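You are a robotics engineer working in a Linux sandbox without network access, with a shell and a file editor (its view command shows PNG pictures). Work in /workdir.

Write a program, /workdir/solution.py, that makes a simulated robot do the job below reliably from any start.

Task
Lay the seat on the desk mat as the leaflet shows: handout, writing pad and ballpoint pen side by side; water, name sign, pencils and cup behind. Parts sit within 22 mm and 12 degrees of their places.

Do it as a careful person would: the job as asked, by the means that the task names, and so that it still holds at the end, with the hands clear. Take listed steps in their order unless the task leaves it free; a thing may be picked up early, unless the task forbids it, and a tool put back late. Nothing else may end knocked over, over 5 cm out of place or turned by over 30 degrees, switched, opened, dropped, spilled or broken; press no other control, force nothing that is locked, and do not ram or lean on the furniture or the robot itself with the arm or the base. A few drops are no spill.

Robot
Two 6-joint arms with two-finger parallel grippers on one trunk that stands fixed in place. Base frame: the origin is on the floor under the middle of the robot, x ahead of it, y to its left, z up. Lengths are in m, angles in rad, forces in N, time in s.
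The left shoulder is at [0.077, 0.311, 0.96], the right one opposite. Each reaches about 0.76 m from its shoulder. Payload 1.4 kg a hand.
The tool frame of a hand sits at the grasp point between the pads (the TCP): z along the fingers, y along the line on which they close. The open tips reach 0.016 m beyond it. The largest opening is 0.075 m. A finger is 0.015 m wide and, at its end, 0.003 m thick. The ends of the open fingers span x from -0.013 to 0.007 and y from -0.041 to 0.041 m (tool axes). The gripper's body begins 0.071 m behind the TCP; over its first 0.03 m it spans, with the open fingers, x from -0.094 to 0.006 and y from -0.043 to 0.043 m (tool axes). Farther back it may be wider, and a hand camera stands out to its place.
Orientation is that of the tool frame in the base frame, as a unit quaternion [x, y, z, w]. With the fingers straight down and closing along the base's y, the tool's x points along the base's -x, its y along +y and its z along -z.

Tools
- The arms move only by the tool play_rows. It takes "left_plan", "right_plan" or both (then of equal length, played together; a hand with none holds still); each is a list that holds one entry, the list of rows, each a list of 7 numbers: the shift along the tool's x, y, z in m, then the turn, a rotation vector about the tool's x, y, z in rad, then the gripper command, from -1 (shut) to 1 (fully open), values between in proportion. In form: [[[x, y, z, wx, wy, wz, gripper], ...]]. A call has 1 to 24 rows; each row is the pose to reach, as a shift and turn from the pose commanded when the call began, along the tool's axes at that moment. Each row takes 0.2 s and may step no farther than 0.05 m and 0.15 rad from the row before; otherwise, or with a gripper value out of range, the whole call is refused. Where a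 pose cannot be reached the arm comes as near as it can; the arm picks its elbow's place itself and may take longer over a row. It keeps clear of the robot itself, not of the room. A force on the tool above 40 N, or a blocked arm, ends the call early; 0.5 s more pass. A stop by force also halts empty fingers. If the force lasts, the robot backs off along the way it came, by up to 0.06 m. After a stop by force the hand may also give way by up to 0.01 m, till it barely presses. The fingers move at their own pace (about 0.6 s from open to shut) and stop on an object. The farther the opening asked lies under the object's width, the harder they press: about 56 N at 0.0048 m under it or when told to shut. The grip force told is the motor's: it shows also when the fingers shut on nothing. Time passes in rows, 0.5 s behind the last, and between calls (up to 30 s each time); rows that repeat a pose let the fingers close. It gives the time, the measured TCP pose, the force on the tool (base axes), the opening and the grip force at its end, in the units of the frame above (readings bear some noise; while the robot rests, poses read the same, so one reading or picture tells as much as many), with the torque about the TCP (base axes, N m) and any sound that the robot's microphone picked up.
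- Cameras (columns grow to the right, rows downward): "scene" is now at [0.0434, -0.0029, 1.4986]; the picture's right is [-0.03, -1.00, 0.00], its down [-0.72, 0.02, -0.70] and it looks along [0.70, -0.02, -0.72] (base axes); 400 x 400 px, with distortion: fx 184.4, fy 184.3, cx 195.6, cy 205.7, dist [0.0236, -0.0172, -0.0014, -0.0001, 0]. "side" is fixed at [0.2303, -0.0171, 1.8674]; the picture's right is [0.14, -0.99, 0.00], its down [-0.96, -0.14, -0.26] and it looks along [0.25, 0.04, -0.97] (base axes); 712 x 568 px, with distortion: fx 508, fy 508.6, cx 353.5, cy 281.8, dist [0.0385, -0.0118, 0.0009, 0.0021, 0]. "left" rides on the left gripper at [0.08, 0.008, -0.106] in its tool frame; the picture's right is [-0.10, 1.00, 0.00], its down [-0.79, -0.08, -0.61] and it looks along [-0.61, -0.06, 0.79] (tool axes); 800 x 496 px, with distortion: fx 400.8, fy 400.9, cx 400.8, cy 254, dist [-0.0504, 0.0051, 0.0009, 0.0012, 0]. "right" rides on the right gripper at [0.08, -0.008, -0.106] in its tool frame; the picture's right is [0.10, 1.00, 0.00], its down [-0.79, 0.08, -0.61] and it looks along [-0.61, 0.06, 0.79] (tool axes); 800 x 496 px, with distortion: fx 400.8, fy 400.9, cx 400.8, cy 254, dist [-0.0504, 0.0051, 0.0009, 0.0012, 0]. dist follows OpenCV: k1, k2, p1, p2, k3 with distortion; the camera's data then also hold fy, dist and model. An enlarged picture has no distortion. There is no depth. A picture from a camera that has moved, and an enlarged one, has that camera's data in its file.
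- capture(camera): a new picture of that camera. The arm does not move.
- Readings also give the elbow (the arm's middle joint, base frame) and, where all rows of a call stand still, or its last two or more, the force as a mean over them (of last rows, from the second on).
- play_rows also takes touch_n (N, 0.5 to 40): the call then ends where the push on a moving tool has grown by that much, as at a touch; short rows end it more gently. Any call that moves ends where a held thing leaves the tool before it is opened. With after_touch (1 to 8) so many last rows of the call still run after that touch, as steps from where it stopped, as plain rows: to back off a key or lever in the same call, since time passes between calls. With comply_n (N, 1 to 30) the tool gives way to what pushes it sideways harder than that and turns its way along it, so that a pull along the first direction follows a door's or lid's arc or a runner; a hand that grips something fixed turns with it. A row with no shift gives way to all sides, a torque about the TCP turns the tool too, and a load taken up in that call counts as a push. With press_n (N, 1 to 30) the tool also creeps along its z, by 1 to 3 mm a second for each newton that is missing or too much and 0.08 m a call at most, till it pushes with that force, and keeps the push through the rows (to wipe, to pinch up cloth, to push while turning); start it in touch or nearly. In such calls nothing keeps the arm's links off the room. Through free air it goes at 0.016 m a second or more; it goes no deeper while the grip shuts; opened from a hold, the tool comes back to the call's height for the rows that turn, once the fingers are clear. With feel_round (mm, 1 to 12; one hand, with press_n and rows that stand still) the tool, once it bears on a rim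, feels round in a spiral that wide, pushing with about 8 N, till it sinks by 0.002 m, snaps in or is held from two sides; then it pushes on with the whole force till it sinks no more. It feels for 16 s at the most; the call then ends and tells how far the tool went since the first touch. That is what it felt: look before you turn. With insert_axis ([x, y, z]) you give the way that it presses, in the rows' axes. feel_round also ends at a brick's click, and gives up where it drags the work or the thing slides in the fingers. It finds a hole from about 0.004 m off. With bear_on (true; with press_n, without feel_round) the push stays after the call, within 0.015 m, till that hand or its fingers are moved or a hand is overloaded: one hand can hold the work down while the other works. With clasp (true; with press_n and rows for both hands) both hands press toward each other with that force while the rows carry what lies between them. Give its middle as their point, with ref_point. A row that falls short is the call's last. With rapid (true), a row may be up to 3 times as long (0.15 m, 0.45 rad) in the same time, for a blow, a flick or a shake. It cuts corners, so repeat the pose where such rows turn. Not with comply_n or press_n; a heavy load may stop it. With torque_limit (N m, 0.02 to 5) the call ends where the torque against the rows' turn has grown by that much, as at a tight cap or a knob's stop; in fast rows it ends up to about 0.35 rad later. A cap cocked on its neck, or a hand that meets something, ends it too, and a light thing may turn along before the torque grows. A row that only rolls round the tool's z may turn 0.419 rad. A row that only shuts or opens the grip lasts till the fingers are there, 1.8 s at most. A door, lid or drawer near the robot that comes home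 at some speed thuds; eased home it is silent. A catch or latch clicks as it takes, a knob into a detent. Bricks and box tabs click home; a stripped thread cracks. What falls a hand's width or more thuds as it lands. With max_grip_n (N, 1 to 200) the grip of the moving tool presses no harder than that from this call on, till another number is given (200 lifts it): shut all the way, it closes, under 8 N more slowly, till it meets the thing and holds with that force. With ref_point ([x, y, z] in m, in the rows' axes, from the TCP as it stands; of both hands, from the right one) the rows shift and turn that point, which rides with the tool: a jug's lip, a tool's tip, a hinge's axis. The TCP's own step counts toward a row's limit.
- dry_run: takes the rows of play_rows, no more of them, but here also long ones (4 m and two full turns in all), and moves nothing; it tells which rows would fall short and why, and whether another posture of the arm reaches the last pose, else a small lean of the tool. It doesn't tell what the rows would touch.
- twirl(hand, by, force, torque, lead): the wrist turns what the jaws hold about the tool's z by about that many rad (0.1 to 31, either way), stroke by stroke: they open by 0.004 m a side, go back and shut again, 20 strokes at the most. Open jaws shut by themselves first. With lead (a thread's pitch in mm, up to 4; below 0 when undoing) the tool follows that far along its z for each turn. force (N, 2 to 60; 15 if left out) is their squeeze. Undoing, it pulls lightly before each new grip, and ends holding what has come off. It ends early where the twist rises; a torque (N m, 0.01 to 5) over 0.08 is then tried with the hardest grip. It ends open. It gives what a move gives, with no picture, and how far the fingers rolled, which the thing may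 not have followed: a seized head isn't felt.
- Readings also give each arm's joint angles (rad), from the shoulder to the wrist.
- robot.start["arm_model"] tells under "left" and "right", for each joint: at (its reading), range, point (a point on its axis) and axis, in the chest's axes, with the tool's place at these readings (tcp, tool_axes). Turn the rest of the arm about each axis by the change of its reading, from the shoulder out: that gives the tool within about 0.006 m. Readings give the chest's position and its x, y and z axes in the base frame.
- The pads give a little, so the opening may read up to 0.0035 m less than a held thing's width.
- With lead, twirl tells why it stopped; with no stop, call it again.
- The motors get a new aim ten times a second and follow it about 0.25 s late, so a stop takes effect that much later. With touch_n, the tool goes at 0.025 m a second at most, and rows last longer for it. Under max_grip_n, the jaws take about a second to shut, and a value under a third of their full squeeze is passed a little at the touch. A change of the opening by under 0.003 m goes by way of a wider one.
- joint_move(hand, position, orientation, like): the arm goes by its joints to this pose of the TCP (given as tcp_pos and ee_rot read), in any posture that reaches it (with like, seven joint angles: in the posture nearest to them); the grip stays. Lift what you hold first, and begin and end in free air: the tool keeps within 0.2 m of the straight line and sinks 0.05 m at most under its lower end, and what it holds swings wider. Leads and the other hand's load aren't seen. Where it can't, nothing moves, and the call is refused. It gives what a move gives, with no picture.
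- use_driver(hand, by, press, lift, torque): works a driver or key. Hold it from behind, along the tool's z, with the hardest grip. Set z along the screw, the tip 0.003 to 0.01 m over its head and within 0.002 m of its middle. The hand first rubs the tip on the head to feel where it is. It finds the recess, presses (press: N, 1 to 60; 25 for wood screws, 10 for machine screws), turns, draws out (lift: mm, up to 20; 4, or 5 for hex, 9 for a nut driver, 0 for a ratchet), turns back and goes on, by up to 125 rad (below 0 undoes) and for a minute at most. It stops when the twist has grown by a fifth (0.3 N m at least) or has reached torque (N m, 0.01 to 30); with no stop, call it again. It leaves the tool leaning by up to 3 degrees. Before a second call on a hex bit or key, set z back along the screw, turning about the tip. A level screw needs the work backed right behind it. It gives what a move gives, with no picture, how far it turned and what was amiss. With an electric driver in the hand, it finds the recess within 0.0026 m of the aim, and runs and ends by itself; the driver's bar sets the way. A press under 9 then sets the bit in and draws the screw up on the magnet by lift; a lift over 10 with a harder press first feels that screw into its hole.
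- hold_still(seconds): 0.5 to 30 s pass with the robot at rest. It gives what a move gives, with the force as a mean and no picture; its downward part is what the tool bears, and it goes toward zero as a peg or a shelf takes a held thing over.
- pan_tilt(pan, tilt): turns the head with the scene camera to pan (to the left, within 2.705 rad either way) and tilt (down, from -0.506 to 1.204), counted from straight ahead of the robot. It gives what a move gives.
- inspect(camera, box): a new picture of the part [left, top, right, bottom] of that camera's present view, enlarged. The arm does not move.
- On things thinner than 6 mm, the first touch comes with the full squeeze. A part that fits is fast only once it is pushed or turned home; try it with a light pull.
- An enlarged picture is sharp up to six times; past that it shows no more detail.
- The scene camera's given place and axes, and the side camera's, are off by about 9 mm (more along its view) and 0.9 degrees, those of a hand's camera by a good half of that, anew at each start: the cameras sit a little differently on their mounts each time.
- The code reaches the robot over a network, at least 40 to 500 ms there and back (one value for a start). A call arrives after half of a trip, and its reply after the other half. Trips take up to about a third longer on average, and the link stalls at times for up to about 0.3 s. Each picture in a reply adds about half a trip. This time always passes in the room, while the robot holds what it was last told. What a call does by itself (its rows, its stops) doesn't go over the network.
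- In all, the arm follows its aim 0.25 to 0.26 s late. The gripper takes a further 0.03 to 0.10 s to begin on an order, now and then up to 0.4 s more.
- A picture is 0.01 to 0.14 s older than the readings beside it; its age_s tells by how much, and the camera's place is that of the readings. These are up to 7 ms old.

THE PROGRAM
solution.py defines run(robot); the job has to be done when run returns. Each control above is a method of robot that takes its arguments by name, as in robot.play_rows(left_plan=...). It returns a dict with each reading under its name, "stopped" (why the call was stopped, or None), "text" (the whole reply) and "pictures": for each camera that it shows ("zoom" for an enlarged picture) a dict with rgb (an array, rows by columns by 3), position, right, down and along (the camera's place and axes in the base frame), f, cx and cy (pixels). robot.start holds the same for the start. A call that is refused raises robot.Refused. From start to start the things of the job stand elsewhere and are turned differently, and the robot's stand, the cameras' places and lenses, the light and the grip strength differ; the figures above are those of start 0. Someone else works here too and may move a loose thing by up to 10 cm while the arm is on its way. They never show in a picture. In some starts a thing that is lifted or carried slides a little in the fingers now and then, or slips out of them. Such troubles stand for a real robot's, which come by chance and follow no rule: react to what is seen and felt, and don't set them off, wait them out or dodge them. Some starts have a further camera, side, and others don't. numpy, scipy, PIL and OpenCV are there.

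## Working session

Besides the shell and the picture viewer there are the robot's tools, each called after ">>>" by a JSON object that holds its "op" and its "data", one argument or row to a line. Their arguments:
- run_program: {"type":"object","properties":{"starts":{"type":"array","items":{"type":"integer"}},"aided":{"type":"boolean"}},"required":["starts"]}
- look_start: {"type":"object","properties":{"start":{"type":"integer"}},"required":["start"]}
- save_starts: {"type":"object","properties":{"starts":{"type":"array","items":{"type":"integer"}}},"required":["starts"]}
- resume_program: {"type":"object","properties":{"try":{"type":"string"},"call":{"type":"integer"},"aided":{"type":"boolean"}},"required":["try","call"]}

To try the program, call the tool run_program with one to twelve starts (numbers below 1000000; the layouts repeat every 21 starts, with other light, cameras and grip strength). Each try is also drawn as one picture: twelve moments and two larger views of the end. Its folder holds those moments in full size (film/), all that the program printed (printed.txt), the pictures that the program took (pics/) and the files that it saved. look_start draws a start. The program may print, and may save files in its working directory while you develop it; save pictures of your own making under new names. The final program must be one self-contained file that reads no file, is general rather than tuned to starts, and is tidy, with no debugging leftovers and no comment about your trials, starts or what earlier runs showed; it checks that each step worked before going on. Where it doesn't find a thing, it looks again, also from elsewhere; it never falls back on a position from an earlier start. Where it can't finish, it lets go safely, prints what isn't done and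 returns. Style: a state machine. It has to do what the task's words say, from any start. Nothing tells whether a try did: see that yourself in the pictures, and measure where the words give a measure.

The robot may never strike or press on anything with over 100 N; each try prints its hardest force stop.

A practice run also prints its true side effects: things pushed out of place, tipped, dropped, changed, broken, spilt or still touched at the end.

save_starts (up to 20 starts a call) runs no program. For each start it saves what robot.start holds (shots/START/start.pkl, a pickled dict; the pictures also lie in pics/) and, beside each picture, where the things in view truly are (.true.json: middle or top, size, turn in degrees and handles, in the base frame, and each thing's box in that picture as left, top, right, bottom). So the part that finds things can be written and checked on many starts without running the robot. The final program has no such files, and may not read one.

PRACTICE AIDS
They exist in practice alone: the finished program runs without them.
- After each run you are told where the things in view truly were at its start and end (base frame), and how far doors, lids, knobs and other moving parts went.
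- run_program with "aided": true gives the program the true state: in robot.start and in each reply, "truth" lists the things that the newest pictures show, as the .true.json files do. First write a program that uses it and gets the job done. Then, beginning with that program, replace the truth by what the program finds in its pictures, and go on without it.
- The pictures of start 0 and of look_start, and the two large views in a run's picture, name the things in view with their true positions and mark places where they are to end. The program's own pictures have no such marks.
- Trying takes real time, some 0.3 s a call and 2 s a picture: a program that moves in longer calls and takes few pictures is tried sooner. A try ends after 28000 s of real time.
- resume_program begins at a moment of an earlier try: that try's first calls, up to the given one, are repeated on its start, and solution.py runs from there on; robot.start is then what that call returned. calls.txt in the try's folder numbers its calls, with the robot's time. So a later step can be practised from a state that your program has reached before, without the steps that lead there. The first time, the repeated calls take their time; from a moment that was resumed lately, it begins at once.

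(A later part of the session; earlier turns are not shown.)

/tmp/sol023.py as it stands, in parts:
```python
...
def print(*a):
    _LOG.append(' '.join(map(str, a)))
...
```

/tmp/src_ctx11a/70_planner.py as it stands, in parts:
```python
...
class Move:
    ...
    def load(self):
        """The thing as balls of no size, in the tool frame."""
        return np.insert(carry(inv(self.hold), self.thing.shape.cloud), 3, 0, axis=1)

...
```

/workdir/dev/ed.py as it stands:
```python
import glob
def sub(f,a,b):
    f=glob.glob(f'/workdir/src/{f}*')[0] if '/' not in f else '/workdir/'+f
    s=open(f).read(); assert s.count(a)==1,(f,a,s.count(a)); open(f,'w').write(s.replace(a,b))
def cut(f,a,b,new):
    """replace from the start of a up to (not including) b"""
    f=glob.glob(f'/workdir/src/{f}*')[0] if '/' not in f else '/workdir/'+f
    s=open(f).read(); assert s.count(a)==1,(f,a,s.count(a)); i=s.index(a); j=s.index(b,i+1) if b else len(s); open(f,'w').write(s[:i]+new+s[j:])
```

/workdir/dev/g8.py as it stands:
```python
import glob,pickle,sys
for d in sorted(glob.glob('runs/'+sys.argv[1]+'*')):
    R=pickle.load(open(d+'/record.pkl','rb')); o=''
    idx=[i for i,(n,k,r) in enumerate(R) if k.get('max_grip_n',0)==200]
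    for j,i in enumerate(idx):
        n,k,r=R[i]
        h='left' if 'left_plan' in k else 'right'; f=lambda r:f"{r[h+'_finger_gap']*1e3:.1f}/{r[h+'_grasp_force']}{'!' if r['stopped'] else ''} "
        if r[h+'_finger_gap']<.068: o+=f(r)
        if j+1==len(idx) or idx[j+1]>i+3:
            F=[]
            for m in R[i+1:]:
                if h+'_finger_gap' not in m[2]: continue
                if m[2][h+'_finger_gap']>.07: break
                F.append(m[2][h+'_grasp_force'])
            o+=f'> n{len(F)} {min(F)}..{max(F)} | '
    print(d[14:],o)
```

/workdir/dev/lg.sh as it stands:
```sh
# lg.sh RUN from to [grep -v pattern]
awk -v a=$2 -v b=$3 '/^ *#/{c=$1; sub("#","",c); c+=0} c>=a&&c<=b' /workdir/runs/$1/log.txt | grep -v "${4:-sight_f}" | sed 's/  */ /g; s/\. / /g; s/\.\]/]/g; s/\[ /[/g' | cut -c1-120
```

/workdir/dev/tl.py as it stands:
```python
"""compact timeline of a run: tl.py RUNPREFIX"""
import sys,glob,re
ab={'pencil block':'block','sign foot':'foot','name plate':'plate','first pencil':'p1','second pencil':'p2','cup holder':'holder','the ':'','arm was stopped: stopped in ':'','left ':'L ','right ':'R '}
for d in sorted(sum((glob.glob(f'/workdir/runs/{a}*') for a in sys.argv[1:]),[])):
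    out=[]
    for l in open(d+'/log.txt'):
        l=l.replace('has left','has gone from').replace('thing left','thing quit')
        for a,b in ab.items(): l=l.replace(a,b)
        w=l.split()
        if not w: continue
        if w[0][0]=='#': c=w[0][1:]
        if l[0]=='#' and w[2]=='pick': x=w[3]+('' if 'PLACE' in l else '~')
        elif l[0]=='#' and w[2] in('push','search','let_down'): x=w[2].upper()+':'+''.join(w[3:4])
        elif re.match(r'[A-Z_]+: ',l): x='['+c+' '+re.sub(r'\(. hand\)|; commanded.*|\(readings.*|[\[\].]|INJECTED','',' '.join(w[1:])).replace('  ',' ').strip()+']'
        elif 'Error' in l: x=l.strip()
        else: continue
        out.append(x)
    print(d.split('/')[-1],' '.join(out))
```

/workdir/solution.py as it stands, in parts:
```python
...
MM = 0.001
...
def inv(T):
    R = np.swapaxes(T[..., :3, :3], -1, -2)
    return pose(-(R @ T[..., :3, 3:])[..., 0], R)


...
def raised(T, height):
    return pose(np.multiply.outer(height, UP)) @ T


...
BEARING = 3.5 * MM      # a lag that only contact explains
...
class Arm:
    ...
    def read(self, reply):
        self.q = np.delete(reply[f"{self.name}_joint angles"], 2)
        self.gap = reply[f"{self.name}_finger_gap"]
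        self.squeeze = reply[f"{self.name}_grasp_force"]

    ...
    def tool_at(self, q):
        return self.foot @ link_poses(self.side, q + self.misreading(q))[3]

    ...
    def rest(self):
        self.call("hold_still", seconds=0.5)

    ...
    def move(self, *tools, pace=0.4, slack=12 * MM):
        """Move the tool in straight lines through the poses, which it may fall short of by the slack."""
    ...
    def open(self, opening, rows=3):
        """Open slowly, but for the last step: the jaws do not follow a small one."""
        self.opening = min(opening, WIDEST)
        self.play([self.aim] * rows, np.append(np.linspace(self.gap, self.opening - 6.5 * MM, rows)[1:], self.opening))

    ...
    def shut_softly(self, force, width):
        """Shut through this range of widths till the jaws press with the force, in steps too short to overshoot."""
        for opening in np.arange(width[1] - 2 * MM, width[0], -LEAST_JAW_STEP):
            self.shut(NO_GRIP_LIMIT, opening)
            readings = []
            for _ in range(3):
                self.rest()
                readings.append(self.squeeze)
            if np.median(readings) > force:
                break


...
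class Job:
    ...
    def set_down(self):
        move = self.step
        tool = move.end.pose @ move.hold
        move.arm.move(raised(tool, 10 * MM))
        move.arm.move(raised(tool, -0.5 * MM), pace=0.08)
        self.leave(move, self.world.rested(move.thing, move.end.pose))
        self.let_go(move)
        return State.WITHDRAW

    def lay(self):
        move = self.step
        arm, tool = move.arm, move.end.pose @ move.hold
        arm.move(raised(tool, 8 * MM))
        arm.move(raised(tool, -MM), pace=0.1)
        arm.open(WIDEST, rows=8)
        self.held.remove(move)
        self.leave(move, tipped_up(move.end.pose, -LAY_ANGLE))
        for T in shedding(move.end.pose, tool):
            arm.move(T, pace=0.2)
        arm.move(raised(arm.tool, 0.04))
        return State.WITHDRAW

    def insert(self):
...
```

View /tmp/c.png

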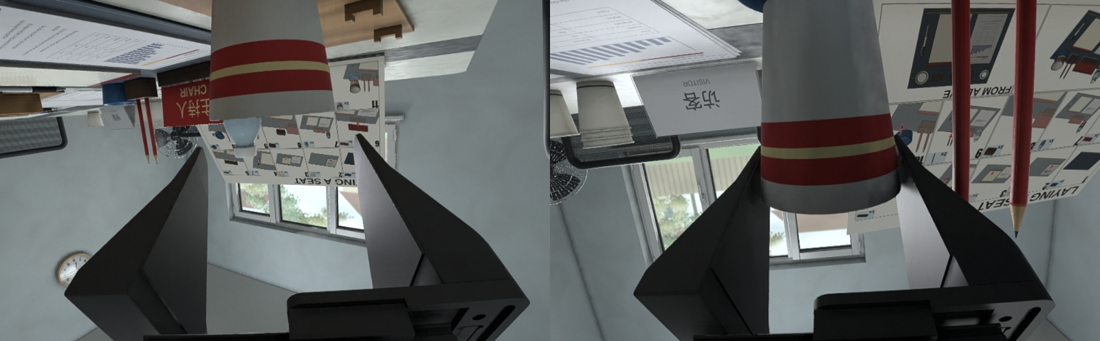

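```bash
cd /workdir && python - <<'E'
import sys; sys.path.insert(0,'dev')
from ed import *
sub('40','''            readings = []
            for _ in range(3):
                self.rest()
                readings.append(self.squeeze)
            if np.median(readings) > force:
                break''','''            if self.steady_squeeze() > force:
                break

    def steady_squeeze(self):
        """Wait till the jaws have stopped bouncing, and return their mean force."""
        gaps, forces = [], []
        while len(gaps) < 3 or (np.ptp(gaps[-3:]) > 0.3 * MM and len(gaps) < 25):
            self.rest()
            gaps.append(self.gap)
            forces.append(self.squeeze)
        return np.mean(forces[-3:])''')
sub('80','''        tool = move.end.pose @ move.hold
        move.arm.move(raised(tool, 10 * MM))
        move.arm.move(raised(tool, -0.5 * MM), pace=0.08)
''','''        arm, tool = move.arm, move.end.pose @ move.hold
        laden = arm.tool_at(arm.aim) @ inv(arm.tool) @ tool if arm.lag < -BEARING else tool     # makes up for the sag
        arm.move(raised(laden, 10 * MM), slack=0.025)
        arm.move(laden, raised(tool, -0.5 * MM), pace=0.08, slack=0.025)
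''')
E
sh dev/build.sh; python -c "import ast;ast.parse(open('solution.py').read())"; cat dev/build.sh; grep -n "stands_in_berth\|def enter\|line_up" dev/*.py | head
```

```text
#!/bin/sh
# usage: dev/build.sh [final]
cd /workdir
python - "$@" <<'P'
import glob,sys
parts=[open(f).read().strip('\n') for f in sorted(glob.glob('src/*.py'))]
if 'final' not in sys.argv: parts+=[open(f).read() for f in ['dev/debug.py']+sys.argv[1:]]
open('solution.py','w').write('\n\n\n'.join(parts)+'\n'); compile(open('solution.py').read(),'solution.py','exec')
P
```

>>> {"op": "run_program", "data": {
  "starts": [281,285,286,289,290,291,292,293,294,295,296,297]
}}

```text
start 281: the program ran to its end; ended at 966 s after 686 calls; force stops 0; side effects: none; picture: runs/049_start281/film.png
truly, at the start (base frame, m): handout booklet middle [0.397, -0.132, 0.832], turned 151.0 degrees; blank writing pad middle [0.398, -0.177, 0.832], turned 105.0 degrees; ballpoint pen middle [0.522, 0.484, 0.77], turned 90.0 degrees; sign foot middle [0.536, 0.122, 0.764], turned 55.0 degrees; name plate middle [0.4, -0.222, 0.798], turned 2.0 degrees; sealed water bottle middle [0.37, -0.489, 0.817], turned 64.0 degrees; pencil block middle [0.383, -0.339, 0.771], turned 86.0 degrees; pencil middle [0.31, -0.285, 0.831], turned -88.0 degrees; pencil middle [0.346, -0.284, 0.831], turned -88.0 degrees; cup holder middle [0.428, 0.256, 0.771], turned 20.0 degrees; guest cup middle [0.308, 0.462, 0.793], turned -43.0 degrees; serving board middle [0.442, 0.443, 0.758], turned -90.0 degrees; paper sorter middle [0.4, -0.212, 0.771], turned -88.0 degrees; gel pen middle [0.607, -0.643, 0.755], turned 92.0 degrees; desk mat middle [0.455, 0.125, 0.751], turned -90.0 degrees
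truly, at the end (base frame, m): handout booklet middle [0.418, 0.236, 0.755], turned -90.0 degrees; blank writing pad middle [0.417, 0.063, 0.756], turned -91.0 degrees; ballpoint pen middle [0.416, -0.047, 0.76], turned 90.0 degrees; sign foot middle [0.573, 0.179, 0.764], turned -90.0 degrees; name plate middle [0.573, 0.177, 0.801], turned 90.0 degrees; sealed water bottle middle [0.577, 0.302, 0.82], turned 154.0 degrees; pencil block middle [0.576, 0.05, 0.77], turned -90.0 degrees; pencil middle [0.577, 0.064, 0.832], turned -74.0 degrees; pencil middle [0.576, 0.037, 0.832], turned -29.0 degrees; cup holder middle [0.576, -0.038, 0.771], turned -90.0 degrees; guest cup middle [0.577, -0.026, 0.795], turned -115.0 degrees; serving board middle [0.442, 0.443, 0.758], turned -90.0 degrees
truly, parts that move: head chair seat turns from 0 (shut) to 90 (open) degrees: 0 at the start, 0 to 0 on the way, 0 at the end
0 setbacks; The seat is laid.

start 285: the program ran to its end; ended at 962 s after 535 calls; force stops 0; side effects: none; picture: runs/049_start285/film.png
truly, at the start (base frame, m): handout booklet middle [0.398, -0.185, 0.832], turned 96.0 degrees; blank writing pad middle [0.398, -0.23, 0.832], turned 99.0 degrees; ballpoint pen middle [0.534, 0.421, 0.77], turned 90.0 degrees; sign foot middle [0.582, 0.274, 0.765], turned 103.0 degrees; name plate middle [0.398, -0.275, 0.798], turned 0.0 degrees; sealed water bottle middle [0.328, -0.43, 0.817], turned 58.0 degrees; pencil block middle [0.387, -0.15, 0.769], turned -1.0 degrees; pencil middle [0.306, -0.335, 0.831], turned -90.0 degrees; pencil middle [0.342, -0.335, 0.831], turned -90.0 degrees; cup holder middle [0.296, 0.246, 0.771], turned 161.0 degrees; guest cup middle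 [0.4, 0.394, 0.793], turned 139.0 degrees; desk mat middle [0.455, 0.075, 0.751], turned -90.0 degrees; paper sorter middle [0.398, -0.265, 0.771], turned -90.0 degrees; serving board middle [0.455, 0.38, 0.758], turned -90.0 degrees
truly, at the end (base frame, m): handout booklet middle [0.417, 0.189, 0.755], turned -90.0 degrees; blank writing pad middle [0.416, 0.015, 0.756], turned -90.0 degrees; ballpoint pen middle [0.415, -0.095, 0.76], turned 90.0 degrees; sign foot middle [0.576, 0.129, 0.764], turned 90.0 degrees; name plate middle [0.573, 0.131, 0.801], turned 90.0 degrees; sealed water bottle middle [0.57, 0.245, 0.82], turned 73.0 degrees; pencil block middle [0.567, -0.001, 0.77], turned 90.0 degrees; pencil middle [0.566, -0.015, 0.832], turned 1.0 degrees; pencil middle [0.567, 0.012, 0.832], turned -31.0 degrees; cup holder middle [0.572, -0.086, 0.771], turned -90.0 degrees; guest cup middle [0.573, -0.074, 0.795], turned -172.0 degrees; serving board middle [0.455, 0.38, 0.758], turned -90.0 degrees; paper sorter middle [0.398, -0.264, 0.771], turned -90.0 degrees
truly, parts that move: head chair seat turns from 0 (shut) to 90 (open) degrees: 0 at the start, 0 to 0 on the way, 0 at the end
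0 setbacks; The seat is laid.

start 286: the program ran to its end; ended at 913 s after 519 calls; force stops 0; side effects: none; picture: runs/049_start286/film.png
truly, at the start (base frame, m): handout booklet middle [0.398, -0.285, 0.832], turned 96.0 degrees; blank writing pad middle [0.398, -0.33, 0.832], turned 99.0 degrees; ballpoint pen middle [0.535, 0.348, 0.77], turned 98.0 degrees; sign foot middle [0.43, 0.071, 0.764], turned -106.0 degrees; name plate middle [0.398, -0.375, 0.798], turned 0.0 degrees; sealed water bottle middle [0.495, -0.507, 0.817], turned 180.0 degrees; pencil block middle [0.571, -0.23, 0.77], turned 48.0 degrees; pencil middle [0.306, -0.435, 0.831], turned -90.0 degrees; pencil middle [0.342, -0.435, 0.831], turned -90.0 degrees; cup holder middle [0.599, 0.092, 0.771], turned -65.0 degrees; guest cup middle [0.339, 0.278, 0.793], turned -82.0 degrees; paper sorter middle [0.398, -0.365, 0.771], turned -90.0 degrees; serving board middle [0.463, 0.296, 0.758], turned -82.0 degrees; desk mat middle [0.455, -0.025, 0.751], turned -90.0 degrees
truly, at the end (base frame, m): handout booklet middle [0.417, 0.087, 0.755], turned -90.0 degrees; blank writing pad middle [0.419, -0.085, 0.756], turned -90.0 degrees; ballpoint pen middle [0.412, -0.197, 0.76], turned 89.0 degrees; sign foot middle [0.569, 0.033, 0.764], turned -94.0 degrees; name plate middle [0.569, 0.032, 0.801], turned 86.0 degrees; sealed water bottle middle [0.576, 0.149, 0.82], turned -90.0 degrees; pencil block middle [0.572, -0.097, 0.77], turned 89.0 degrees; pencil middle [0.572, -0.111, 0.832], turned -106.0 degrees; pencil middle [0.568, -0.081, 0.832], turned -28.0 degrees; cup holder middle [0.575, -0.187, 0.771], turned -90.0 degrees; guest cup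 middle [0.574, -0.174, 0.795], turned -98.0 degrees; paper sorter middle [0.398, -0.365, 0.771], turned -90.0 degrees
truly, parts that move: head chair seat turns from 0 (shut) to 90 (open) degrees: 0 at the start, 0 to 0 on the way, 0 at the end
0 setbacks; The seat is laid.

start 289: the program ran to its end; ended at 792 s after 597 calls; force stops 0; side effects: none; picture: runs/049_start289/film.png
truly, at the start (base frame, m): handout booklet middle [0.391, -0.302, 0.832], turned 96.0 degrees; blank writing pad middle [0.391, -0.347, 0.832], turned 98.0 degrees; ballpoint pen middle [0.55, 0.346, 0.77], turned 87.0 degrees; sign foot middle [0.482, 0.123, 0.764], turned 39.0 degrees; name plate middle [0.39, -0.392, 0.798], turned -1.0 degrees; sealed water bottle middle [0.579, -0.115, 0.82], turned -82.0 degrees; pencil block middle [0.399, -0.565, 0.767], turned -36.0 degrees; pencil middle [0.298, -0.451, 0.831], turned -91.0 degrees; pencil middle [0.334, -0.452, 0.831], turned -91.0 degrees; cup holder middle [0.617, 0.159, 0.772], turned -147.0 degrees; guest cup middle [0.354, 0.302, 0.793], turned -146.0 degrees; paper sorter middle [0.39, -0.382, 0.771], turned -91.0 degrees; serving board middle [0.469, 0.309, 0.758], turned -93.0 degrees; desk mat middle [0.455, -0.025, 0.751], turned -90.0 degrees; chart handout middle [0.685, -0.386, 0.75], its own corners [[0.531, -0.289, 0.75], [0.542, -0.499, 0.75], [0.839, -0.483, 0.75], [0.828, -0.273, 0.75]], 100% lying open; chart handout middle [0.688, -0.393, 0.751], its own corners [[0.542, -0.284, 0.751], [0.537, -0.494, 0.751], [0.834, -0.502, 0.751], [0.839, -0.292, 0.751]], 100% lying open
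truly, at the end (base frame, m): handout booklet middle [0.417, 0.089, 0.755], turned -90.0 degrees; blank writing pad middle [0.417, -0.085, 0.756], turned -90.0 degrees; ballpoint pen middle [0.419, -0.199, 0.76], turned 89.0 degrees; sign foot middle [0.577, 0.032, 0.764], turned -91.0 degrees; name plate middle [0.577, 0.039, 0.801], turned 89.0 degrees; sealed water bottle middle [0.578, 0.15, 0.82], turned -52.0 degrees; pencil block middle [0.568, -0.096, 0.77], turned -90.0 degrees; pencil middle [0.571, -0.114, 0.832], turned -105.0 degrees; pencil middle [0.567, -0.083, 0.832], turned -29.0 degrees; cup holder middle [0.574, -0.186, 0.771], turned -91.0 degrees; guest cup middle [0.574, -0.172, 0.795], turned -178.0 degrees; paper sorter middle [0.39, -0.382, 0.771], turned -91.0 degrees
truly, parts that move: head chair seat turns from 0 (shut) to 90 (open) degrees: 0 at the start, 0 to 0 on the way, 0 at the end
1 setbacks; The seat is laid.

start 290: the program ran to its end; ended at 1140 s after 604 calls; force stops 0; side effects: none; picture: runs/049_start290/film.png
truly, at the start (base frame, m): handout booklet middle [0.448, -0.235, 0.832], turned 96.0 degrees; blank writing pad middle [0.448, -0.28, 0.832], turned 99.0 degrees; ballpoint pen middle [0.578, 0.376, 0.77], turned 93.0 degrees; sign foot middle [0.497, 0.168, 0.764], turned -155.0 degrees; name plate middle [0.448, -0.325, 0.798], turned 0.0 degrees; sealed water bottle middle [0.54, -0.195, 0.819], turned 109.0 degrees; pencil block middle [0.621, -0.356, 0.77], turned -63.0 degrees; pencil middle [0.356, -0.385, 0.831], turned -90.0 degrees; pencil middle [0.392, -0.385, 0.831], turned -90.0 degrees; cup holder middle [0.654, 0.174, 0.771], turned -121.0 degrees; guest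 cup middle [0.363, 0.335, 0.793], turned -46.0 degrees; paper sorter middle [0.448, -0.315, 0.771], turned -90.0 degrees; serving board middle [0.501, 0.331, 0.758], turned -87.0 degrees
truly, at the end (base frame, m): handout booklet middle [0.468, 0.138, 0.755], turned -90.0 degrees; blank writing pad middle [0.469, -0.035, 0.756], turned -91.0 degrees; ballpoint pen middle [0.458, -0.145, 0.76], turned 89.0 degrees; sign foot middle [0.626, 0.077, 0.764], turned -90.0 degrees; name plate middle [0.625, 0.075, 0.801], turned 90.0 degrees; sealed water bottle middle [0.629, 0.198, 0.82], turned 108.0 degrees; pencil block middle [0.615, -0.047, 0.77], turned -87.0 degrees; pencil middle [0.614, -0.034, 0.832], turned -87.0 degrees; pencil middle [0.616, -0.06, 0.832], turned -57.0 degrees; cup holder middle [0.625, -0.137, 0.771], turned -90.0 degrees; guest cup middle [0.624, -0.121, 0.795], turned -89.0 degrees
truly, parts that move: head chair seat turns from 0 (shut) to 90 (open) degrees: 0 at the start, 0 to 0 on the way, 0 at the end
1 setbacks; The seat is laid.

start 291: the program ran to its end; ended at 1072 s after 603 calls; force stops 0; side effects: none; picture: runs/049_start291/film.png
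truly, at the start (base frame, m): handout booklet middle [0.461, -0.259, 0.832], turned 89.0 degrees; blank writing pad middle [0.455, -0.303, 0.832], turned 91.0 degrees; ballpoint pen middle [0.602, 0.387, 0.77], turned 90.0 degrees; sign foot middle [0.611, 0.181, 0.764], turned -159.0 degrees; name plate middle [0.449, -0.348, 0.798], turned -8.0 degrees; sealed water bottle middle [0.594, -0.093, 0.82], turned -121.0 degrees; pencil block middle [0.541, -0.164, 0.77], turned -169.0 degrees; pencil middle [0.35, -0.395, 0.831], turned -98.0 degrees; pencil middle [0.386, -0.4, 0.831], turned -98.0 degrees; cup holder middle [0.492, 0.157, 0.771], turned 78.0 degrees; guest cup middle [0.398, 0.344, 0.793], turned -90.0 degrees; paper sorter middle [0.451, -0.338, 0.771], turned -98.0 degrees; serving board middle [0.523, 0.345, 0.758], turned -90.0 degrees
truly, at the end (base frame, m): handout booklet middle [0.468, 0.14, 0.755], turned -90.0 degrees; blank writing pad middle [0.469, -0.036, 0.756], turned -90.0 degrees; ballpoint pen middle [0.46, -0.14, 0.76], turned 94.0 degrees; sign foot middle [0.617, 0.083, 0.764], turned 95.0 degrees; name plate middle [0.617, 0.091, 0.801], turned 95.0 degrees; sealed water bottle middle [0.627, 0.204, 0.82], turned -106.0 degrees; pencil block middle [0.619, -0.044, 0.77], turned 91.0 degrees; pencil middle [0.618, -0.03, 0.832], turned 0.0 degrees; pencil middle [0.619, -0.057, 0.832], turned -59.0 degrees; cup holder middle [0.623, -0.136, 0.771], turned -91.0 degrees; guest cup middle [0.623, -0.122, 0.795], turned -124.0 degrees
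truly, parts that move: head chair seat turns from 0 (shut) to 90 (open) degrees: 0 at the start, 0 to 0 on the way, 0 at the end
0 setbacks; The seat is laid.

start 292: the program ran to its end; ended at 846 s after 574 calls; force stops 0; side effects: none; picture: runs/049_start292/film.png
truly, at the start (base frame, m): handout booklet middle [0.398, -0.285, 0.832], turned 96.0 degrees; blank writing pad middle [0.398, -0.33, 0.832], turned 99.0 degrees; ballpoint pen middle [0.522, 0.351, 0.77], turned 98.0 degrees; sign foot middle [0.371, 0.086, 0.764], turned -19.0 degrees; name plate middle [0.398, -0.375, 0.798], turned 0.0 degrees; sealed water bottle middle [0.47, -0.517, 0.817], turned -163.0 degrees; pencil block middle [0.613, -0.214, 0.77], turned 156.0 degrees; pencil middle [0.306, -0.435, 0.831], turned -90.0 degrees; pencil middle [0.342, -0.435, 0.831], turned -90.0 degrees; cup holder middle [0.514, 0.18, 0.771], turned 97.0 degrees; guest cup middle [0.364, 0.301, 0.793], turned -17.0 degrees; desk mat middle [0.455, -0.025, 0.751], turned -90.0 degrees; paper sorter middle [0.398, -0.365, 0.771], turned -90.0 degrees; serving board middle [0.449, 0.299, 0.758], turned -82.0 degrees
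truly, at the end (base frame, m): handout booklet middle [0.418, 0.089, 0.755], turned -90.0 degrees; blank writing pad middle [0.418, -0.086, 0.756], turned -90.0 degrees; ballpoint pen middle [0.417, -0.202, 0.76], turned 90.0 degrees; sign foot middle [0.573, 0.032, 0.764], turned -92.0 degrees; name plate middle [0.576, 0.03, 0.801], turned 88.0 degrees; sealed water bottle middle [0.577, 0.151, 0.82], turned -119.0 degrees; pencil block middle [0.578, -0.096, 0.77], turned -91.0 degrees; pencil middle [0.578, -0.11, 0.832], turned -106.0 degrees; pencil middle [0.579, -0.083, 0.832], turned -44.0 degrees; cup holder middle [0.573, -0.189, 0.771], turned -91.0 degrees; guest cup middle [0.575, -0.176, 0.795], turned -27.0 degrees; paper sorter middle [0.398, -0.365, 0.771], turned -90.0 degrees
truly, parts that move: head chair seat turns from 0 (shut) to 90 (open) degrees: 0 at the start, 0 to 0 on the way, 0 at the end
0 setbacks; The seat is laid.

start 293: the program ran to its end; ended at 850 s after 586 calls; force stops 0; side effects: none; picture: runs/049_start293/film.png
truly, at the start (base frame, m): handout booklet middle [0.448, -0.235, 0.832], turned 96.0 degrees; blank writing pad middle [0.448, -0.28, 0.832], turned 99.0 degrees; ballpoint pen middle [0.584, 0.371, 0.77], turned 90.0 degrees; sign foot middle [0.529, 0.227, 0.765], turned -118.0 degrees; name plate middle [0.448, -0.325, 0.798], turned 0.0 degrees; sealed water bottle middle [0.514, -0.477, 0.817], turned 21.0 degrees; pencil block middle [0.354, -0.175, 0.77], turned 19.0 degrees; pencil middle [0.356, -0.385, 0.831], turned -90.0 degrees; pencil middle [0.392, -0.385, 0.831], turned -90.0 degrees; cup holder middle [0.393, 0.243, 0.771], turned 169.0 degrees; guest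 cup middle [0.38, 0.33, 0.793], turned -90.0 degrees; serving board middle [0.505, 0.33, 0.758], turned -90.0 degrees; paper sorter middle [0.448, -0.315, 0.771], turned -90.0 degrees
truly, at the end (base frame, m): handout booklet middle [0.468, 0.138, 0.755], turned -90.0 degrees; blank writing pad middle [0.468, -0.035, 0.756], turned -90.0 degrees; ballpoint pen middle [0.462, -0.145, 0.76], turned 90.0 degrees; sign foot middle [0.617, 0.084, 0.764], turned 94.0 degrees; name plate middle [0.614, 0.086, 0.801], turned 94.0 degrees; sealed water bottle middle [0.627, 0.204, 0.82], turned 66.0 degrees; pencil block middle [0.618, -0.047, 0.77], turned 89.0 degrees; pencil middle [0.618, -0.033, 0.832], turned 16.0 degrees; pencil middle [0.617, -0.061, 0.832], turned -46.0 degrees; cup holder middle [0.623, -0.136, 0.771], turned -92.0 degrees; guest cup middle [0.624, -0.122, 0.795], turned -79.0 degrees; paper sorter middle [0.448, -0.315, 0.771], turned -90.0 degrees
truly, parts that move: head chair seat turns from 0 (shut) to 90 (open) degrees: 0 at the start, 0 to 0 on the way, 0 at the end
0 setbacks; The seat is laid.

start 294: the program ran to its end; ended at 1141 s after 602 calls; force stops 0; side effects: none; picture: runs/049_start294/film.png
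truly, at the start (base frame, m): handout booklet middle [0.514, -0.186, 0.832], turned 94.0 degrees; blank writing pad middle [0.512, -0.231, 0.832], turned 97.0 degrees; ballpoint pen middle [0.642, 0.435, 0.77], turned 93.0 degrees; sign foot middle [0.564, 0.235, 0.764], turned 90.0 degrees; name plate middle [0.511, -0.276, 0.798], turned -2.0 degrees; sealed water bottle middle [0.511, -0.446, 0.817], turned 98.0 degrees; pencil block middle [0.5, -0.063, 0.77], turned -33.0 degrees; pencil middle [0.416, -0.333, 0.831], turned -92.0 degrees; pencil middle [0.452, -0.334, 0.831], turned -92.0 degrees; cup holder middle [0.477, 0.127, 0.771], turned 113.0 degrees; guest cup middle [0.389, 0.383, 0.792], turned -102.0 degrees; desk mat middle [0.555, 0.075, 0.751], turned -90.0 degrees; paper sorter middle [0.511, -0.266, 0.771], turned -92.0 degrees; serving board middle [0.565, 0.389, 0.758], turned -87.0 degrees
truly, at the end (base frame, m): handout booklet middle [0.518, 0.19, 0.755], turned -91.0 degrees; blank writing pad middle [0.518, 0.013, 0.756], turned -91.0 degrees; ballpoint pen middle [0.512, -0.098, 0.76], turned 90.0 degrees; sign foot middle [0.677, 0.135, 0.764], turned 90.0 degrees; name plate middle [0.68, 0.133, 0.801], turned 90.0 degrees; sealed water bottle middle [0.677, 0.251, 0.82], turned 159.0 degrees; pencil block middle [0.673, 0.007, 0.77], turned -89.0 degrees; pencil middle [0.674, -0.004, 0.832], turned -90.0 degrees; pencil middle [0.674, 0.022, 0.832], turned -118.0 degrees; cup holder middle [0.664, -0.088, 0.771], turned -88.0 degrees; guest cup middle [0.664, -0.075, 0.795], turned 177.0 degrees
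truly, parts that move: head chair seat turns from 0 (shut) to 90 (open) degrees: 0 at the start, 0 to 0 on the way, 0 at the end
0 setbacks; The seat is laid.

start 295: the program ran to its end; ended at 1096 s after 642 calls; force stops 0; side effects: none; picture: runs/049_start295/film.png
truly, at the start (base frame, m): handout booklet middle [0.386, -0.246, 0.832], turned 102.0 degrees; blank writing pad middle [0.39, -0.291, 0.832], turned 104.0 degrees; ballpoint pen middle [0.553, 0.38, 0.77], turned 92.0 degrees; sign foot middle [0.51, 0.249, 0.763], turned -177.0 degrees; name plate middle [0.395, -0.336, 0.798], turned 6.0 degrees; sealed water bottle middle [0.564, -0.115, 0.82], turned -5.0 degrees; pencil block middle [0.457, -0.119, 0.77], turned -91.0 degrees; pencil middle [0.309, -0.405, 0.831], turned -84.0 degrees; pencil middle [0.345, -0.401, 0.831], turned -84.0 degrees; cup holder middle [0.502, 0.164, 0.771], turned -86.0 degrees; guest cup middle [0.298, 0.354, 0.792], turned 169.0 degrees; paper sorter middle [0.394, -0.326, 0.771], turned -84.0 degrees; serving board middle [0.475, 0.337, 0.758], turned -88.0 degrees; desk mat middle [0.455, 0.025, 0.751], turned -90.0 degrees; chart handout middle [0.685, -0.336, 0.75], its own corners [[0.531, -0.239, 0.75], [0.542, -0.449, 0.75], [0.839, -0.433, 0.75], [0.828, -0.223, 0.75]], 100% lying open; chart handout middle [0.688, -0.343, 0.751], its own corners [[0.542, -0.234, 0.751], [0.537, -0.444, 0.751], [0.834, -0.452, 0.751], [0.839, -0.242, 0.751]], 100% lying open
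truly, at the end (base frame, m): handout booklet middle [0.429, 0.148, 0.755], turned -88.0 degrees; blank writing pad middle [0.417, -0.036, 0.756], turned -90.0 degrees; ballpoint pen middle [0.408, -0.149, 0.76], turned 90.0 degrees; sign foot middle [0.563, 0.082, 0.764], turned 85.0 degrees; name plate middle [0.56, 0.081, 0.801], turned 85.0 degrees; sealed water bottle middle [0.579, 0.199, 0.82], turned 26.0 degrees; pencil block middle [0.576, -0.046, 0.77], turned 90.0 degrees; pencil middle [0.576, -0.032, 0.832], turned -90.0 degrees; pencil middle [0.576, -0.06, 0.832], turned -45.0 degrees; cup holder middle [0.574, -0.137, 0.771], turned -92.0 degrees; guest cup middle [0.575, -0.122, 0.795], turned 63.0 degrees; paper sorter middle [0.394, -0.326, 0.771], turned -84.0 degrees
truly, parts that move: head chair seat turns from 0 (shut) to 90 (open) degrees: 0 at the start, 0 to 0 on the way, 0 at the end
1 setbacks; The seat is laid.

start 296: the program ran to its end; ended at 1056 s after 729 calls; force stops 0; side effects: none; picture: runs/049_start296/film.png
truly, at the start (base frame, m): handout booklet middle [0.501, -0.286, 0.832], turned 90.0 degrees; blank writing pad middle [0.496, -0.331, 0.832], turned 93.0 degrees; ballpoint pen middle [0.636, 0.334, 0.77], turned 96.0 degrees; sign foot middle [0.52, 0.037, 0.764], turned 95.0 degrees; name plate middle [0.492, -0.376, 0.798], turned -6.0 degrees; sealed water bottle middle [0.703, -0.262, 0.818], turned -118.0 degrees; pencil block middle [0.384, -0.164, 0.769], turned 107.0 degrees; pencil middle [0.394, -0.425, 0.831], turned -96.0 degrees; pencil middle [0.429, -0.429, 0.831], turned -96.0 degrees; cup holder middle [0.618, 0.014, 0.771], turned 114.0 degrees; guest cup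 middle [0.416, 0.293, 0.793], turned 130.0 degrees; paper sorter middle [0.493, -0.366, 0.771], turned -96.0 degrees; serving board middle [0.561, 0.285, 0.758], turned -84.0 degrees
truly, at the end (base frame, m): handout booklet middle [0.521, 0.086, 0.755], turned -85.0 degrees; blank writing pad middle [0.518, -0.085, 0.756], turned -91.0 degrees; ballpoint pen middle [0.517, -0.186, 0.758], turned -88.0 degrees; sign foot middle [0.675, 0.032, 0.764], turned 90.0 degrees; name plate middle [0.672, 0.038, 0.801], turned 90.0 degrees; sealed water bottle middle [0.682, 0.155, 0.82], turned -73.0 degrees; pencil block middle [0.665, -0.095, 0.77], turned 89.0 degrees; pencil middle [0.669, -0.105, 0.832], turned -31.0 degrees; pencil middle [0.666, -0.082, 0.832], turned -119.0 degrees; cup holder middle [0.664, -0.194, 0.771], turned -90.0 degrees; guest cup middle [0.665, -0.183, 0.795], turned 100.0 degrees
truly, parts that move: head chair seat turns from 0 (shut) to 90 (open) degrees: 0 at the start, 0 to 0 on the way, 0 at the end
2 setbacks; The seat is laid.

start 297: the program ran to its end; ended at 1228 s after 686 calls; force stops 0; side effects: none; picture: runs/049_start297/film.png
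truly, at the start (base frame, m): handout booklet middle [0.462, -0.238, 0.832], turned 98.0 degrees; blank writing pad middle [0.463, -0.283, 0.832], turned 100.0 degrees; ballpoint pen middle [0.582, 0.38, 0.77], turned 86.0 degrees; sign foot middle [0.486, 0.034, 0.764], turned -77.0 degrees; name plate middle [0.464, -0.328, 0.798], turned 1.0 degrees; sealed water bottle middle [0.663, -0.143, 0.82], turned -173.0 degrees; pencil block middle [0.346, -0.146, 0.77], turned -157.0 degrees; pencil middle [0.373, -0.39, 0.831], turned -89.0 degrees; pencil middle [0.409, -0.389, 0.831], turned -89.0 degrees; cup holder middle [0.671, 0.054, 0.771], turned -127.0 degrees; guest cup middle [0.389, 0.38, 0.793], turned -166.0 degrees; desk mat middle [0.505, 0.025, 0.751], turned -90.0 degrees; paper sorter middle [0.464, -0.318, 0.771], turned -89.0 degrees; serving board middle [0.5, 0.345, 0.758], turned -94.0 degrees
truly, at the end (base frame, m): handout booklet middle [0.468, 0.138, 0.755], turned -90.0 degrees; blank writing pad middle [0.468, -0.031, 0.756], turned -90.0 degrees; ballpoint pen middle [0.461, -0.15, 0.76], turned 90.0 degrees; sign foot middle [0.613, 0.082, 0.764], turned -86.0 degrees; name plate middle [0.614, 0.084, 0.801], turned 94.0 degrees; sealed water bottle middle [0.626, 0.202, 0.82], turned -158.0 degrees; pencil block middle [0.623, -0.047, 0.77], turned -91.0 degrees; pencil middle [0.624, -0.032, 0.832], turned -1.0 degrees; pencil middle [0.623, -0.061, 0.832], turned -44.0 degrees; cup holder middle [0.623, -0.137, 0.771], turned -91.0 degrees; guest cup middle [0.622, -0.121, 0.795], turned 148.0 degrees
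truly, parts that move: head chair seat turns from 0 (shut) to 90 (open) degrees: 0 at the start, 0 to 0 on the way, 0 at the end
3 setbacks; The seat is laid.
```

```bash
cd /workdir && python dev/g8.py 049; python dev/tl.py 049 | cut -c1-400; sh dev/build.sh final; cp -r src /tmp/src_ctx11b
```

```text
281 > n40 0.0..14.8 | 65.3/0.5 65.3/0.1 > n34 0.0..14.8 | 62.5/1.6 62.5/1.8 > n29 0.0..14.8 | 62.4/14.8! 62.8/0.1! 62.7/0.0! 62.8/0.1! 62.7/0.0! 62.7/0.0! > n20 1.4..2.9 | 
285 > n31 0.0..6.2 | 65.6/1.2 65.6/1.0 > n26 0.5..6.2 | 61.6/6.2 63.6/5.2! 62.7/2.1 > n20 1.5..2.8 | 
286 > n25 0.1..2.8 | 66.0/0.1! 66.1/0.7 > n20 0.6..2.8 | 62.9/1.7! 62.9/2.0 > n15 1.4..2.8 | 
289 > n26 0.0..1.9 | 64.0/1.2 65.8/0.6 65.8/0.5 > n20 0.1..1.9 | 63.3/0.1! 62.5/1.0 > n15 0.8..1.9 | 
290 > n31 0.0..2.5 | 65.7/0.6 65.7/0.0 > n26 0.1..2.5 | 62.2/1.6! 62.2/1.8 > n21 1.4..2.5 | 
291 > n32 0.0..2.3 | 66.1/1.0 66.1/0.4 > n26 0.5..2.3 | 62.8/2.3 62.8/0.9 > n21 1.1..2.0 | 
292 > n30 0.0..16.9 | 65.8/0.9 65.8/0.4 > n25 0.0..16.9 | 65.5/1.1 > n21 0.0..16.9 | 59.1/5.7 61.0/8.3! 62.0/13.3! 62.1/16.9! 62.7/0.0! 58.2/5.1 > n9 1.4..16.5 | > n24 0.0..2.0 | 65.6/0.5 65.6/0.4 > n19 0.2..2.0 | 62.7/2.0 62.7/1.1 > n14 0.7..1.6 | 
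293 > n34 0.0..8.4 | 65.3/0.6 65.3/0.8 > n28 0.5..8.4 | 63.9/8.4! 62.5/1.3! 62.5/1.9 > n22 1.0..1.9 | 
294 > n25 0.0..3.0 | 65.9/0.6 65.9/0.5 > n20 0.5..3.0 | 62.4/2.6! 62.4/2.1 > n15 1.9..3.0 | 
295 > n32 0.0..2.4 | 65.4/1.0 65.4/1.1 > n26 0.4..2.4 | 62.7/1.8 62.6/1.8! 62.6/2.1 > n20 1.8..2.4 | 
296 > n20 0.0..2.6 | 65.8/0.9! 65.7/0.6 > n15 0.0..2.6 | 65.2/0.0! 62.9/2.6 62.6/2.2 > n9 1.0..2.1 | > n25 0.0..2.3 | 66.1/1.5 65.7/0.6 > n20 0.1..2.3 | 65.7/0.1! 62.7/1.5 62.7/2.3 > n14 1.2..2.1 | 
297 > n57 0.0..16.3 | 65.6/0.5 65.6/0.8 > n52 0.0..16.3 | 61.2/3.9 62.4/0.0 62.5/1.3 > n46 0.2..16.3 | 59.6/13.4 62.1/0.6 62.9/0.9 > n40 0.2..16.3 | > n25 0.0..7.8 | 66.4/0.2 65.3/0.5 65.3/0.2 > n19 0.0..7.8 | 61.8/5.1 60.5/2.3 66.2/0.4! 62.2/7.8 61.0/2.4 60.8/1.7 > n10 0.0..2.0 | > n32 0.0..2.2 | 63.6/1.0 65.9/1.0 65.9/0.2 > n26 0.5..2.2 | 62.7/2.2 62.7/1.0! 62.7/1.6 > n20 0.8..2.2 | 
049_start281 foot~ holder~ handout pad pen foot plate~ plate bottle~ bottle block~ block p1 p2 holder~ holder cup
049_start285 holder~ handout pad pen foot plate~ plate bottle block p1 p2 holder cup
049_start286 foot~ handout pad pen holder~ foot plate bottle block p1 p2 holder cup
049_start289 foot~ handout [139 R row 1 : held thing quit tool] handout pad pen foot plate PUSH:foot holder~ bottle block p1 p2 holder cup
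049_start290 foot~ handout pad pen foot [217 foot is no longer where it was] foot plate~ plate PUSH:foot holder~ bottle block p1 p2 holder cup
049_start291 foot~ bottle~ holder~ handout pad pen foot plate~ plate bottle block p1 p2 holder cup
049_start292 foot~ holder~ handout pad cup~ pen foot plate bottle block p1 p2 holder cup
049_start293 foot~ holder~ handout pad pen foot plate~ plate bottle block p1 p2 holder cup
049_start294 foot~ block~ holder~ handout pad pen foot plate~ plate PUSH:foot bottle~ bottle block p1 p2 holder cup
049_start295 block~ holder~ handout [166 R row 18 : held thing quit tool] foot~ PUSH:handout pad pen foot plate bottle block~ block p1 p2 holder cup
049_start296 foot~ holder~ handout [159 R row 17 : held thing quit tool] PUSH:handout PUSH:handout PUSH:handout pad pen~ pen foot [331 foot is no longer where it was] cup~ foot plate~ plate PUSH:foot bottle block p1 p2 holder cup
049_start297 foot~ handout pad cup~ [213 L row 2 : held thing quit tool] [230 L row 2 : held thing quit tool] [249 L row 1 : held thing quit tool] pen foot holder~ plate~ plate bottle cup~ block p1 p2 holder cup
```

```bash
cd /workdir && cat > dev/g8.py <<'E'
import glob,pickle,sys
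for d in sorted(glob.glob('runs/'+sys.argv[1]+'*')):
    R=pickle.load(open(d+'/record.pkl','rb')); o=''; h=None; last=None
    for i,(n,k,r) in enumerate(R):
        if k.get('max_grip_n',0)==200 and h is None: h='left' if 'left_plan' in k else 'right'; o+=f'\n  #{i} {h[0]} '
        if h and h+'_finger_gap' in r:
            if h+'_plan' in k:
                a=round((k[h+'_plan'][0][-1][6]+1)*37.5,1)
                if a!=last: o+=f'[{a}] '; last=a
            if r[h+'_finger_gap']<.068:
                o+=f"{'P' if 'max_grip_n' in k else 'M' if h+'_plan' in k else 'J' if n=='joint_move' and k['hand']==h else ''}{r[h+'_finger_gap']*1e3:.1f}/{r[h+'_grasp_force']}{'!' if r['stopped'] else ''} "
            if r[h+'_finger_gap']>.072: h=None
    print(d[14:],o)
E
python dev/g8.py '049_start2[89][127]'; python dev/g8.py 049_start289;  sh dev/lg.sh 049_start297 185 275 'fit_freely\|sight' | cut -c1-200 | head -40
```

```text
281 
  #621 l [69.0] [65.8] P65.3/0.5 P65.3/0.1 65.3/0.5 65.3/0.4 65.3/0.8 [62.6] P62.5/1.6 P62.5/1.8 62.5/1.3 62.5/1.6 62.5/1.0 [59.4] P62.4/14.8! P62.8/0.1! P62.7/0.0! P62.8/0.1! P62.7/0.0! P62.7/0.0! 59.4/2.9 59.3/1.8 59.3/1.9 M59.3/2.8 M59.3/2.1 M59.3/2.2 59.3/1.8 59.3/1.8 59.3/1.4 59.3/2.0 59.3/1.5 59.3/2.2 M59.3/1.6 59.3/2.1 59.3/1.4 59.3/1.9 59.3/2.3 M59.3/1.7 M59.3/2.0 M59.3/2.0 [75.0] 
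291 
  #544 r [69.0] [65.8] P66.1/1.0 P66.1/0.4 66.1/0.9 66.0/0.6 66.0/0.5 [62.6] P62.8/2.3 P62.8/0.9 62.8/1.2 62.8/1.3 62.8/1.6 M62.8/1.5 M62.8/1.1 M62.8/1.4 62.8/1.2 62.8/1.6 62.8/1.1 62.8/2.0 62.8/1.5 62.8/1.1 62.8/1.4 M62.8/1.6 62.8/1.4 62.8/1.3 62.8/1.1 62.8/1.8 M62.8/1.6 M62.8/1.3 M62.8/1.2 [75.0] 
292 
  #208 l [69.0] [65.8] P65.8/0.9 P65.8/0.4 65.8/0.8 65.8/0.7 65.8/0.3 [62.6] P65.5/1.1 63.1/3.8 63.7/3.4 63.1/2.0 62.7/1.3 62.7/1.2 62.7/1.2 [59.4] P59.1/5.7 P61.0/8.3! P62.0/13.3! P62.1/16.9! P62.7/0.0! P58.2/5.1 52.5/16.5 59.3/1.4 59.3/1.7 59.3/2.0 M59.3/1.9 M59.3/1.5 59.3/2.1 M59.3/1.9 M59.3/1.9 [75.0] 
  #530 r [69.0] [65.8] P65.6/0.5 P65.6/0.4 65.6/0.5 65.6/0.2 65.6/0.6 [62.6] P62.7/2.0 P62.7/1.1 62.7/1.2 62.7/1.6 62.7/1.3 M62.7/1.5 M62.7/1.3 M62.7/1.1 62.7/1.4 62.7/1.0 62.7/1.3 62.7/1.5 62.7/0.7 M62.7/1.2 M62.7/1.1 M62.7/1.4 [75.0] 
297 
  #179 l [69.0] [65.8] P65.6/0.5 P65.6/0.8 65.6/0.5 65.6/0.3 65.6/1.1 [62.6] P61.2/3.9 P62.4/0.0 P62.5/1.3 62.5/0.8 62.5/1.0 62.5/1.2 [59.4] P59.6/13.4 P62.1/0.6 P62.9/0.9 58.7/3.4 58.0/3.6 62.3/16.3 58.9/3.0 62.4/0.2 58.7/3.5 58.5/3.7 60.2/6.4 59.6/2.3 59.6/2.7 59.6/2.8 M59.6/3.0 M59.6/2.8 59.8/2.5 M59.7/2.7 M59.7/2.8! 59.7/2.6 59.7/2.8 M59.7/3.0 J59.7/2.8 59.7/2.8 M59.7/2.7! 59.7/2.9 59.7/2.4 M59.7/2.8 J59.7/2.0 59.7/2.7 M59.7/2.8 59.4/2.4 M59.4/2.7 M59.5/2.6! 59.5/2.4 59.5/2.7 M59.5/2.5 J59.5/2.4 59.5/2.4 M59.5/3.2 59.5/2.7 M59.5/2.5 M59.5/2.4 [75.0] 
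  #439 r [69.0] [65.8] P66.4/0.2 P65.3/0.5 P65.3/0.2 65.3/0.6 65.3/0.1 65.3/0.7 [62.6] P61.8/5.1 P60.5/2.3 P66.2/0.4! P62.2/7.8 P61.0/2.4 P60.8/1.7 64.9/0.0 63.0/1.3 62.3/2.0 62.3/1.7 62.3/1.9 M62.3/0.7 M62.3/1.3 62.3/1.1 M62.3/1.2 M62.3/1.5 [75.0] 
  #631 r [69.0] [65.8] P63.6/1.0 P65.9/1.0 P65.9/0.2 65.9/0.5 65.9/0.6 65.9/0.8 [62.6] P62.7/2.2 P62.7/1.0! P62.7/1.6 62.7/1.4 62.7/1.6 62.7/1.8 M62.7/1.7 M62.7/1.6 M62.7/1.5 62.7/1.9 62.7/1.6 62.7/1.2 62.7/1.6 62.7/0.8 62.7/1.3 M62.7/1.3 62.7/1.1 62.7/1.7 62.7/2.2 62.7/1.5 M62.7/2.0 M62.7/1.4 M62.7/1.0 [75.0] 
289 
  #549 r [69.0] [65.8] P64.0/1.2 P65.8/0.6 P65.8/0.5 65.8/0.8 65.8/0.6 65.8/0.2 [62.6] P63.3/0.1! P62.5/1.0 62.5/1.7 62.5/1.6 62.5/1.6 M62.5/1.4 M62.5/0.8 M62.5/1.4 62.5/1.3 62.5/1.3 62.5/1.9 62.5/1.6 62.5/1.8 62.5/1.4 M62.5/1.3 M62.5/1.6 M62.5/1.4 [75.0] 
#210 t392 carry gap 59.6
 #213 fit_held CUP 81/59/92 -1 0 0 0 -2 0
#213 t396 set_down 
 lag set_down 0.8 0.2 1.7
SET_DOWN: the left arm was stopped: stopped in row 2 (left hand): the held thing left the tool; the commanded pose is no
#215 t400 recover 
#230 t408 redirect 
#230 t408 carry gap 59.7
CARRY: the left arm was stopped: stopped in row 2 (left hand): the held thing left the tool; the commanded pose is now t
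#231 t420 recover 
#246 t427 redirect 
#246 t427 carry gap 59.7
 #249 fit_held CUP 80/61/92 0 0 0 0 0 0
#249 t442 set_down 
 lag set_down -1.1 0.6 0.4
SET_DOWN: the left arm was stopped: stopped in row 1 (left hand): the held thing left the tool; the commanded pose is no
#251 t446 recover 
#266 t453 redirect 
#266 t453 carry gap 59.5
 #269 fit_held CUP 86/69/89 -3 0 9 0 5 0
#269 t473 set_down 
 lag set_down -0.5 -0.3 0.6
```

```bash
cd /workdir && cat > solution.py <<'E'
import numpy as np
def run(robot):
    h='left'; out=[]
    for c in range(60):
        o=''; low=75; top=0
        for k in range(2): robot.play_rows(left_plan=[[[0]*6+[1]]*2])
        for g in (69,65.8,62.6):
            r=robot.play_rows(left_plan=[[[0]*6+[2*g/75-1]]*2],max_grip_n=200)
            G=[r[h+'_finger_gap']*1e3];F=[r[h+'_grasp_force']]; s='!' if r['stopped'] else ''
            while g<68 and (len(G)<4 or (np.ptp(G[-3:])>0.3 and len(G)<25)):
                r=robot.hold_still(seconds=0.5); G.append(r[h+'_finger_gap']*1e3);F.append(r[h+'_grasp_force'])
            if g<68: o+=f"{np.mean(F[-3:]):.1f}{s}{'' if len(G)==4 else 'n%d'%len(G)}{'' if abs(G[-1]-g)<.7 else '@%.1f'%G[-1]},"
            low=min(low,*G); top=max(top,*F)
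        out.append(o+(f"<{low:.0f}/{top:.0f}" if low<61.8 or top>4 else ''))
    print(' '.join(out))
E
```

```text
(no output)
```

>>> {"op": "resume_program", "data": {
  "try": "047_start285",
  "call": 499
}}

```text
start 285: the program ran to its end; ended at 1988 s after 730 calls; force stops 0; side effects: seat cup is still touched; picture: runs/050_start285/film.png
truly, at the start (base frame, m): handout booklet middle [0.398, -0.185, 0.832], turned 96.0 degrees; blank writing pad middle [0.398, -0.23, 0.832], turned 99.0 degrees; ballpoint pen middle [0.534, 0.421, 0.77], turned 90.0 degrees; sign foot middle [0.582, 0.274, 0.765], turned 103.0 degrees; name plate middle [0.398, -0.275, 0.798], turned 0.0 degrees; sealed water bottle middle [0.328, -0.43, 0.817], turned 58.0 degrees; pencil block middle [0.387, -0.15, 0.769], turned -1.0 degrees; pencil middle [0.306, -0.335, 0.831], turned -90.0 degrees; pencil middle [0.342, -0.335, 0.831], turned -90.0 degrees; cup holder middle [0.296, 0.246, 0.771], turned 161.0 degrees; guest cup middle [0.4, 0.394, 0.793], turned 139.0 degrees; desk mat middle [0.455, 0.075, 0.751], turned -90.0 degrees; paper sorter middle [0.398, -0.265, 0.771], turned -90.0 degrees; serving board middle [0.455, 0.38, 0.758], turned -90.0 degrees
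truly, at the end (base frame, m): handout booklet middle [0.418, 0.19, 0.755], turned -90.0 degrees; blank writing pad middle [0.417, 0.012, 0.756], turned -90.0 degrees; ballpoint pen middle [0.416, -0.096, 0.76], turned 90.0 degrees; sign foot middle [0.577, 0.13, 0.764], turned 90.0 degrees; name plate middle [0.574, 0.134, 0.801], turned 90.0 degrees; sealed water bottle middle [0.562, 0.238, 0.82], turned 74.0 degrees; pencil block middle [0.571, 0.001, 0.77], turned 91.0 degrees; pencil middle [0.571, -0.013, 0.832], turned -44.0 degrees; pencil middle [0.57, 0.015, 0.832], turned -59.0 degrees; cup holder middle [0.573, -0.087, 0.771], turned -90.0 degrees; guest cup middle [0.412, 0.386, 0.793], turned 149.0 degrees; serving board middle [0.455, 0.38, 0.758], turned -90.0 degrees; desk mat middle [0.455, 0.075, 0.751], turned -90.0 degrees
1.0,1.7!n13,<61/12 0.6!,1.5, 0.5,1.8n5, 0.5,1.7, 0.5,1.6, 0.8,1.5!n6, 0.5,1.4n7,<61/4 0.8,1.4, 0.8,1.4n5, 1.7,1.9, 1.2,1.5n8,<61/3 0.4,1.6n5,<61/2 0.6,1.2, 0.6n5,1.4,<59/6 0.7,1.5, 0.5,1.2n7,<56/13 0.8,1.6, 0.6,1.3,<61/3 0.4,1.4!, 0.8,1.2n5,<61/23 0.4,1.3n5,<54/8 0.5,1.4, 0.7,1.5, 0.5,1.1, 0.8,1.5n9,<61/4 0.6,1.4,<62/4 0.8,1.4n6,<61/22 0.2,1.4,<62/4 0.7,1.2, 0.7,1.4n5,<55/12 0.7,1.4n5,<61/14 1.0,1.3n6,<61/2 0.9,1.8, 0.5,1.5,<61/2 0.5,1.1n6,<61/3 0.8,1.8n6,<62/6 0.8,1.1,<62/4 0.4,1.4,<62/2 0.3,1.1,<61/2 0.9,1.6n5,<61/3 0.9,1.9,<61/6 0.7,1.5n6,<61/10 1.1,1.5, 1.0,1.2, 0.4,1.4,<55/8 0.7,1.3, 0.7,1.3n5,<60/25 0.9,1.4n5, 0.5,1.2n9,<61/7 1.0,1.3n5,<61/3 0.5,1.4, 0.7,1.4n8,<61/9 0.3,1.6n12,<61/8 0.5,1.4, 0.3,1.4n8,<56/18 0.8,1.6n5,<56/19 0.3,1.4, 1.1,0.7, 0.5,1.7, 0.3,2.1,<62/22
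```

```bash
cd /workdir && cp solution.py dev/cup_cycles.py; sh dev/build.sh final
```

```text
(no output)
```

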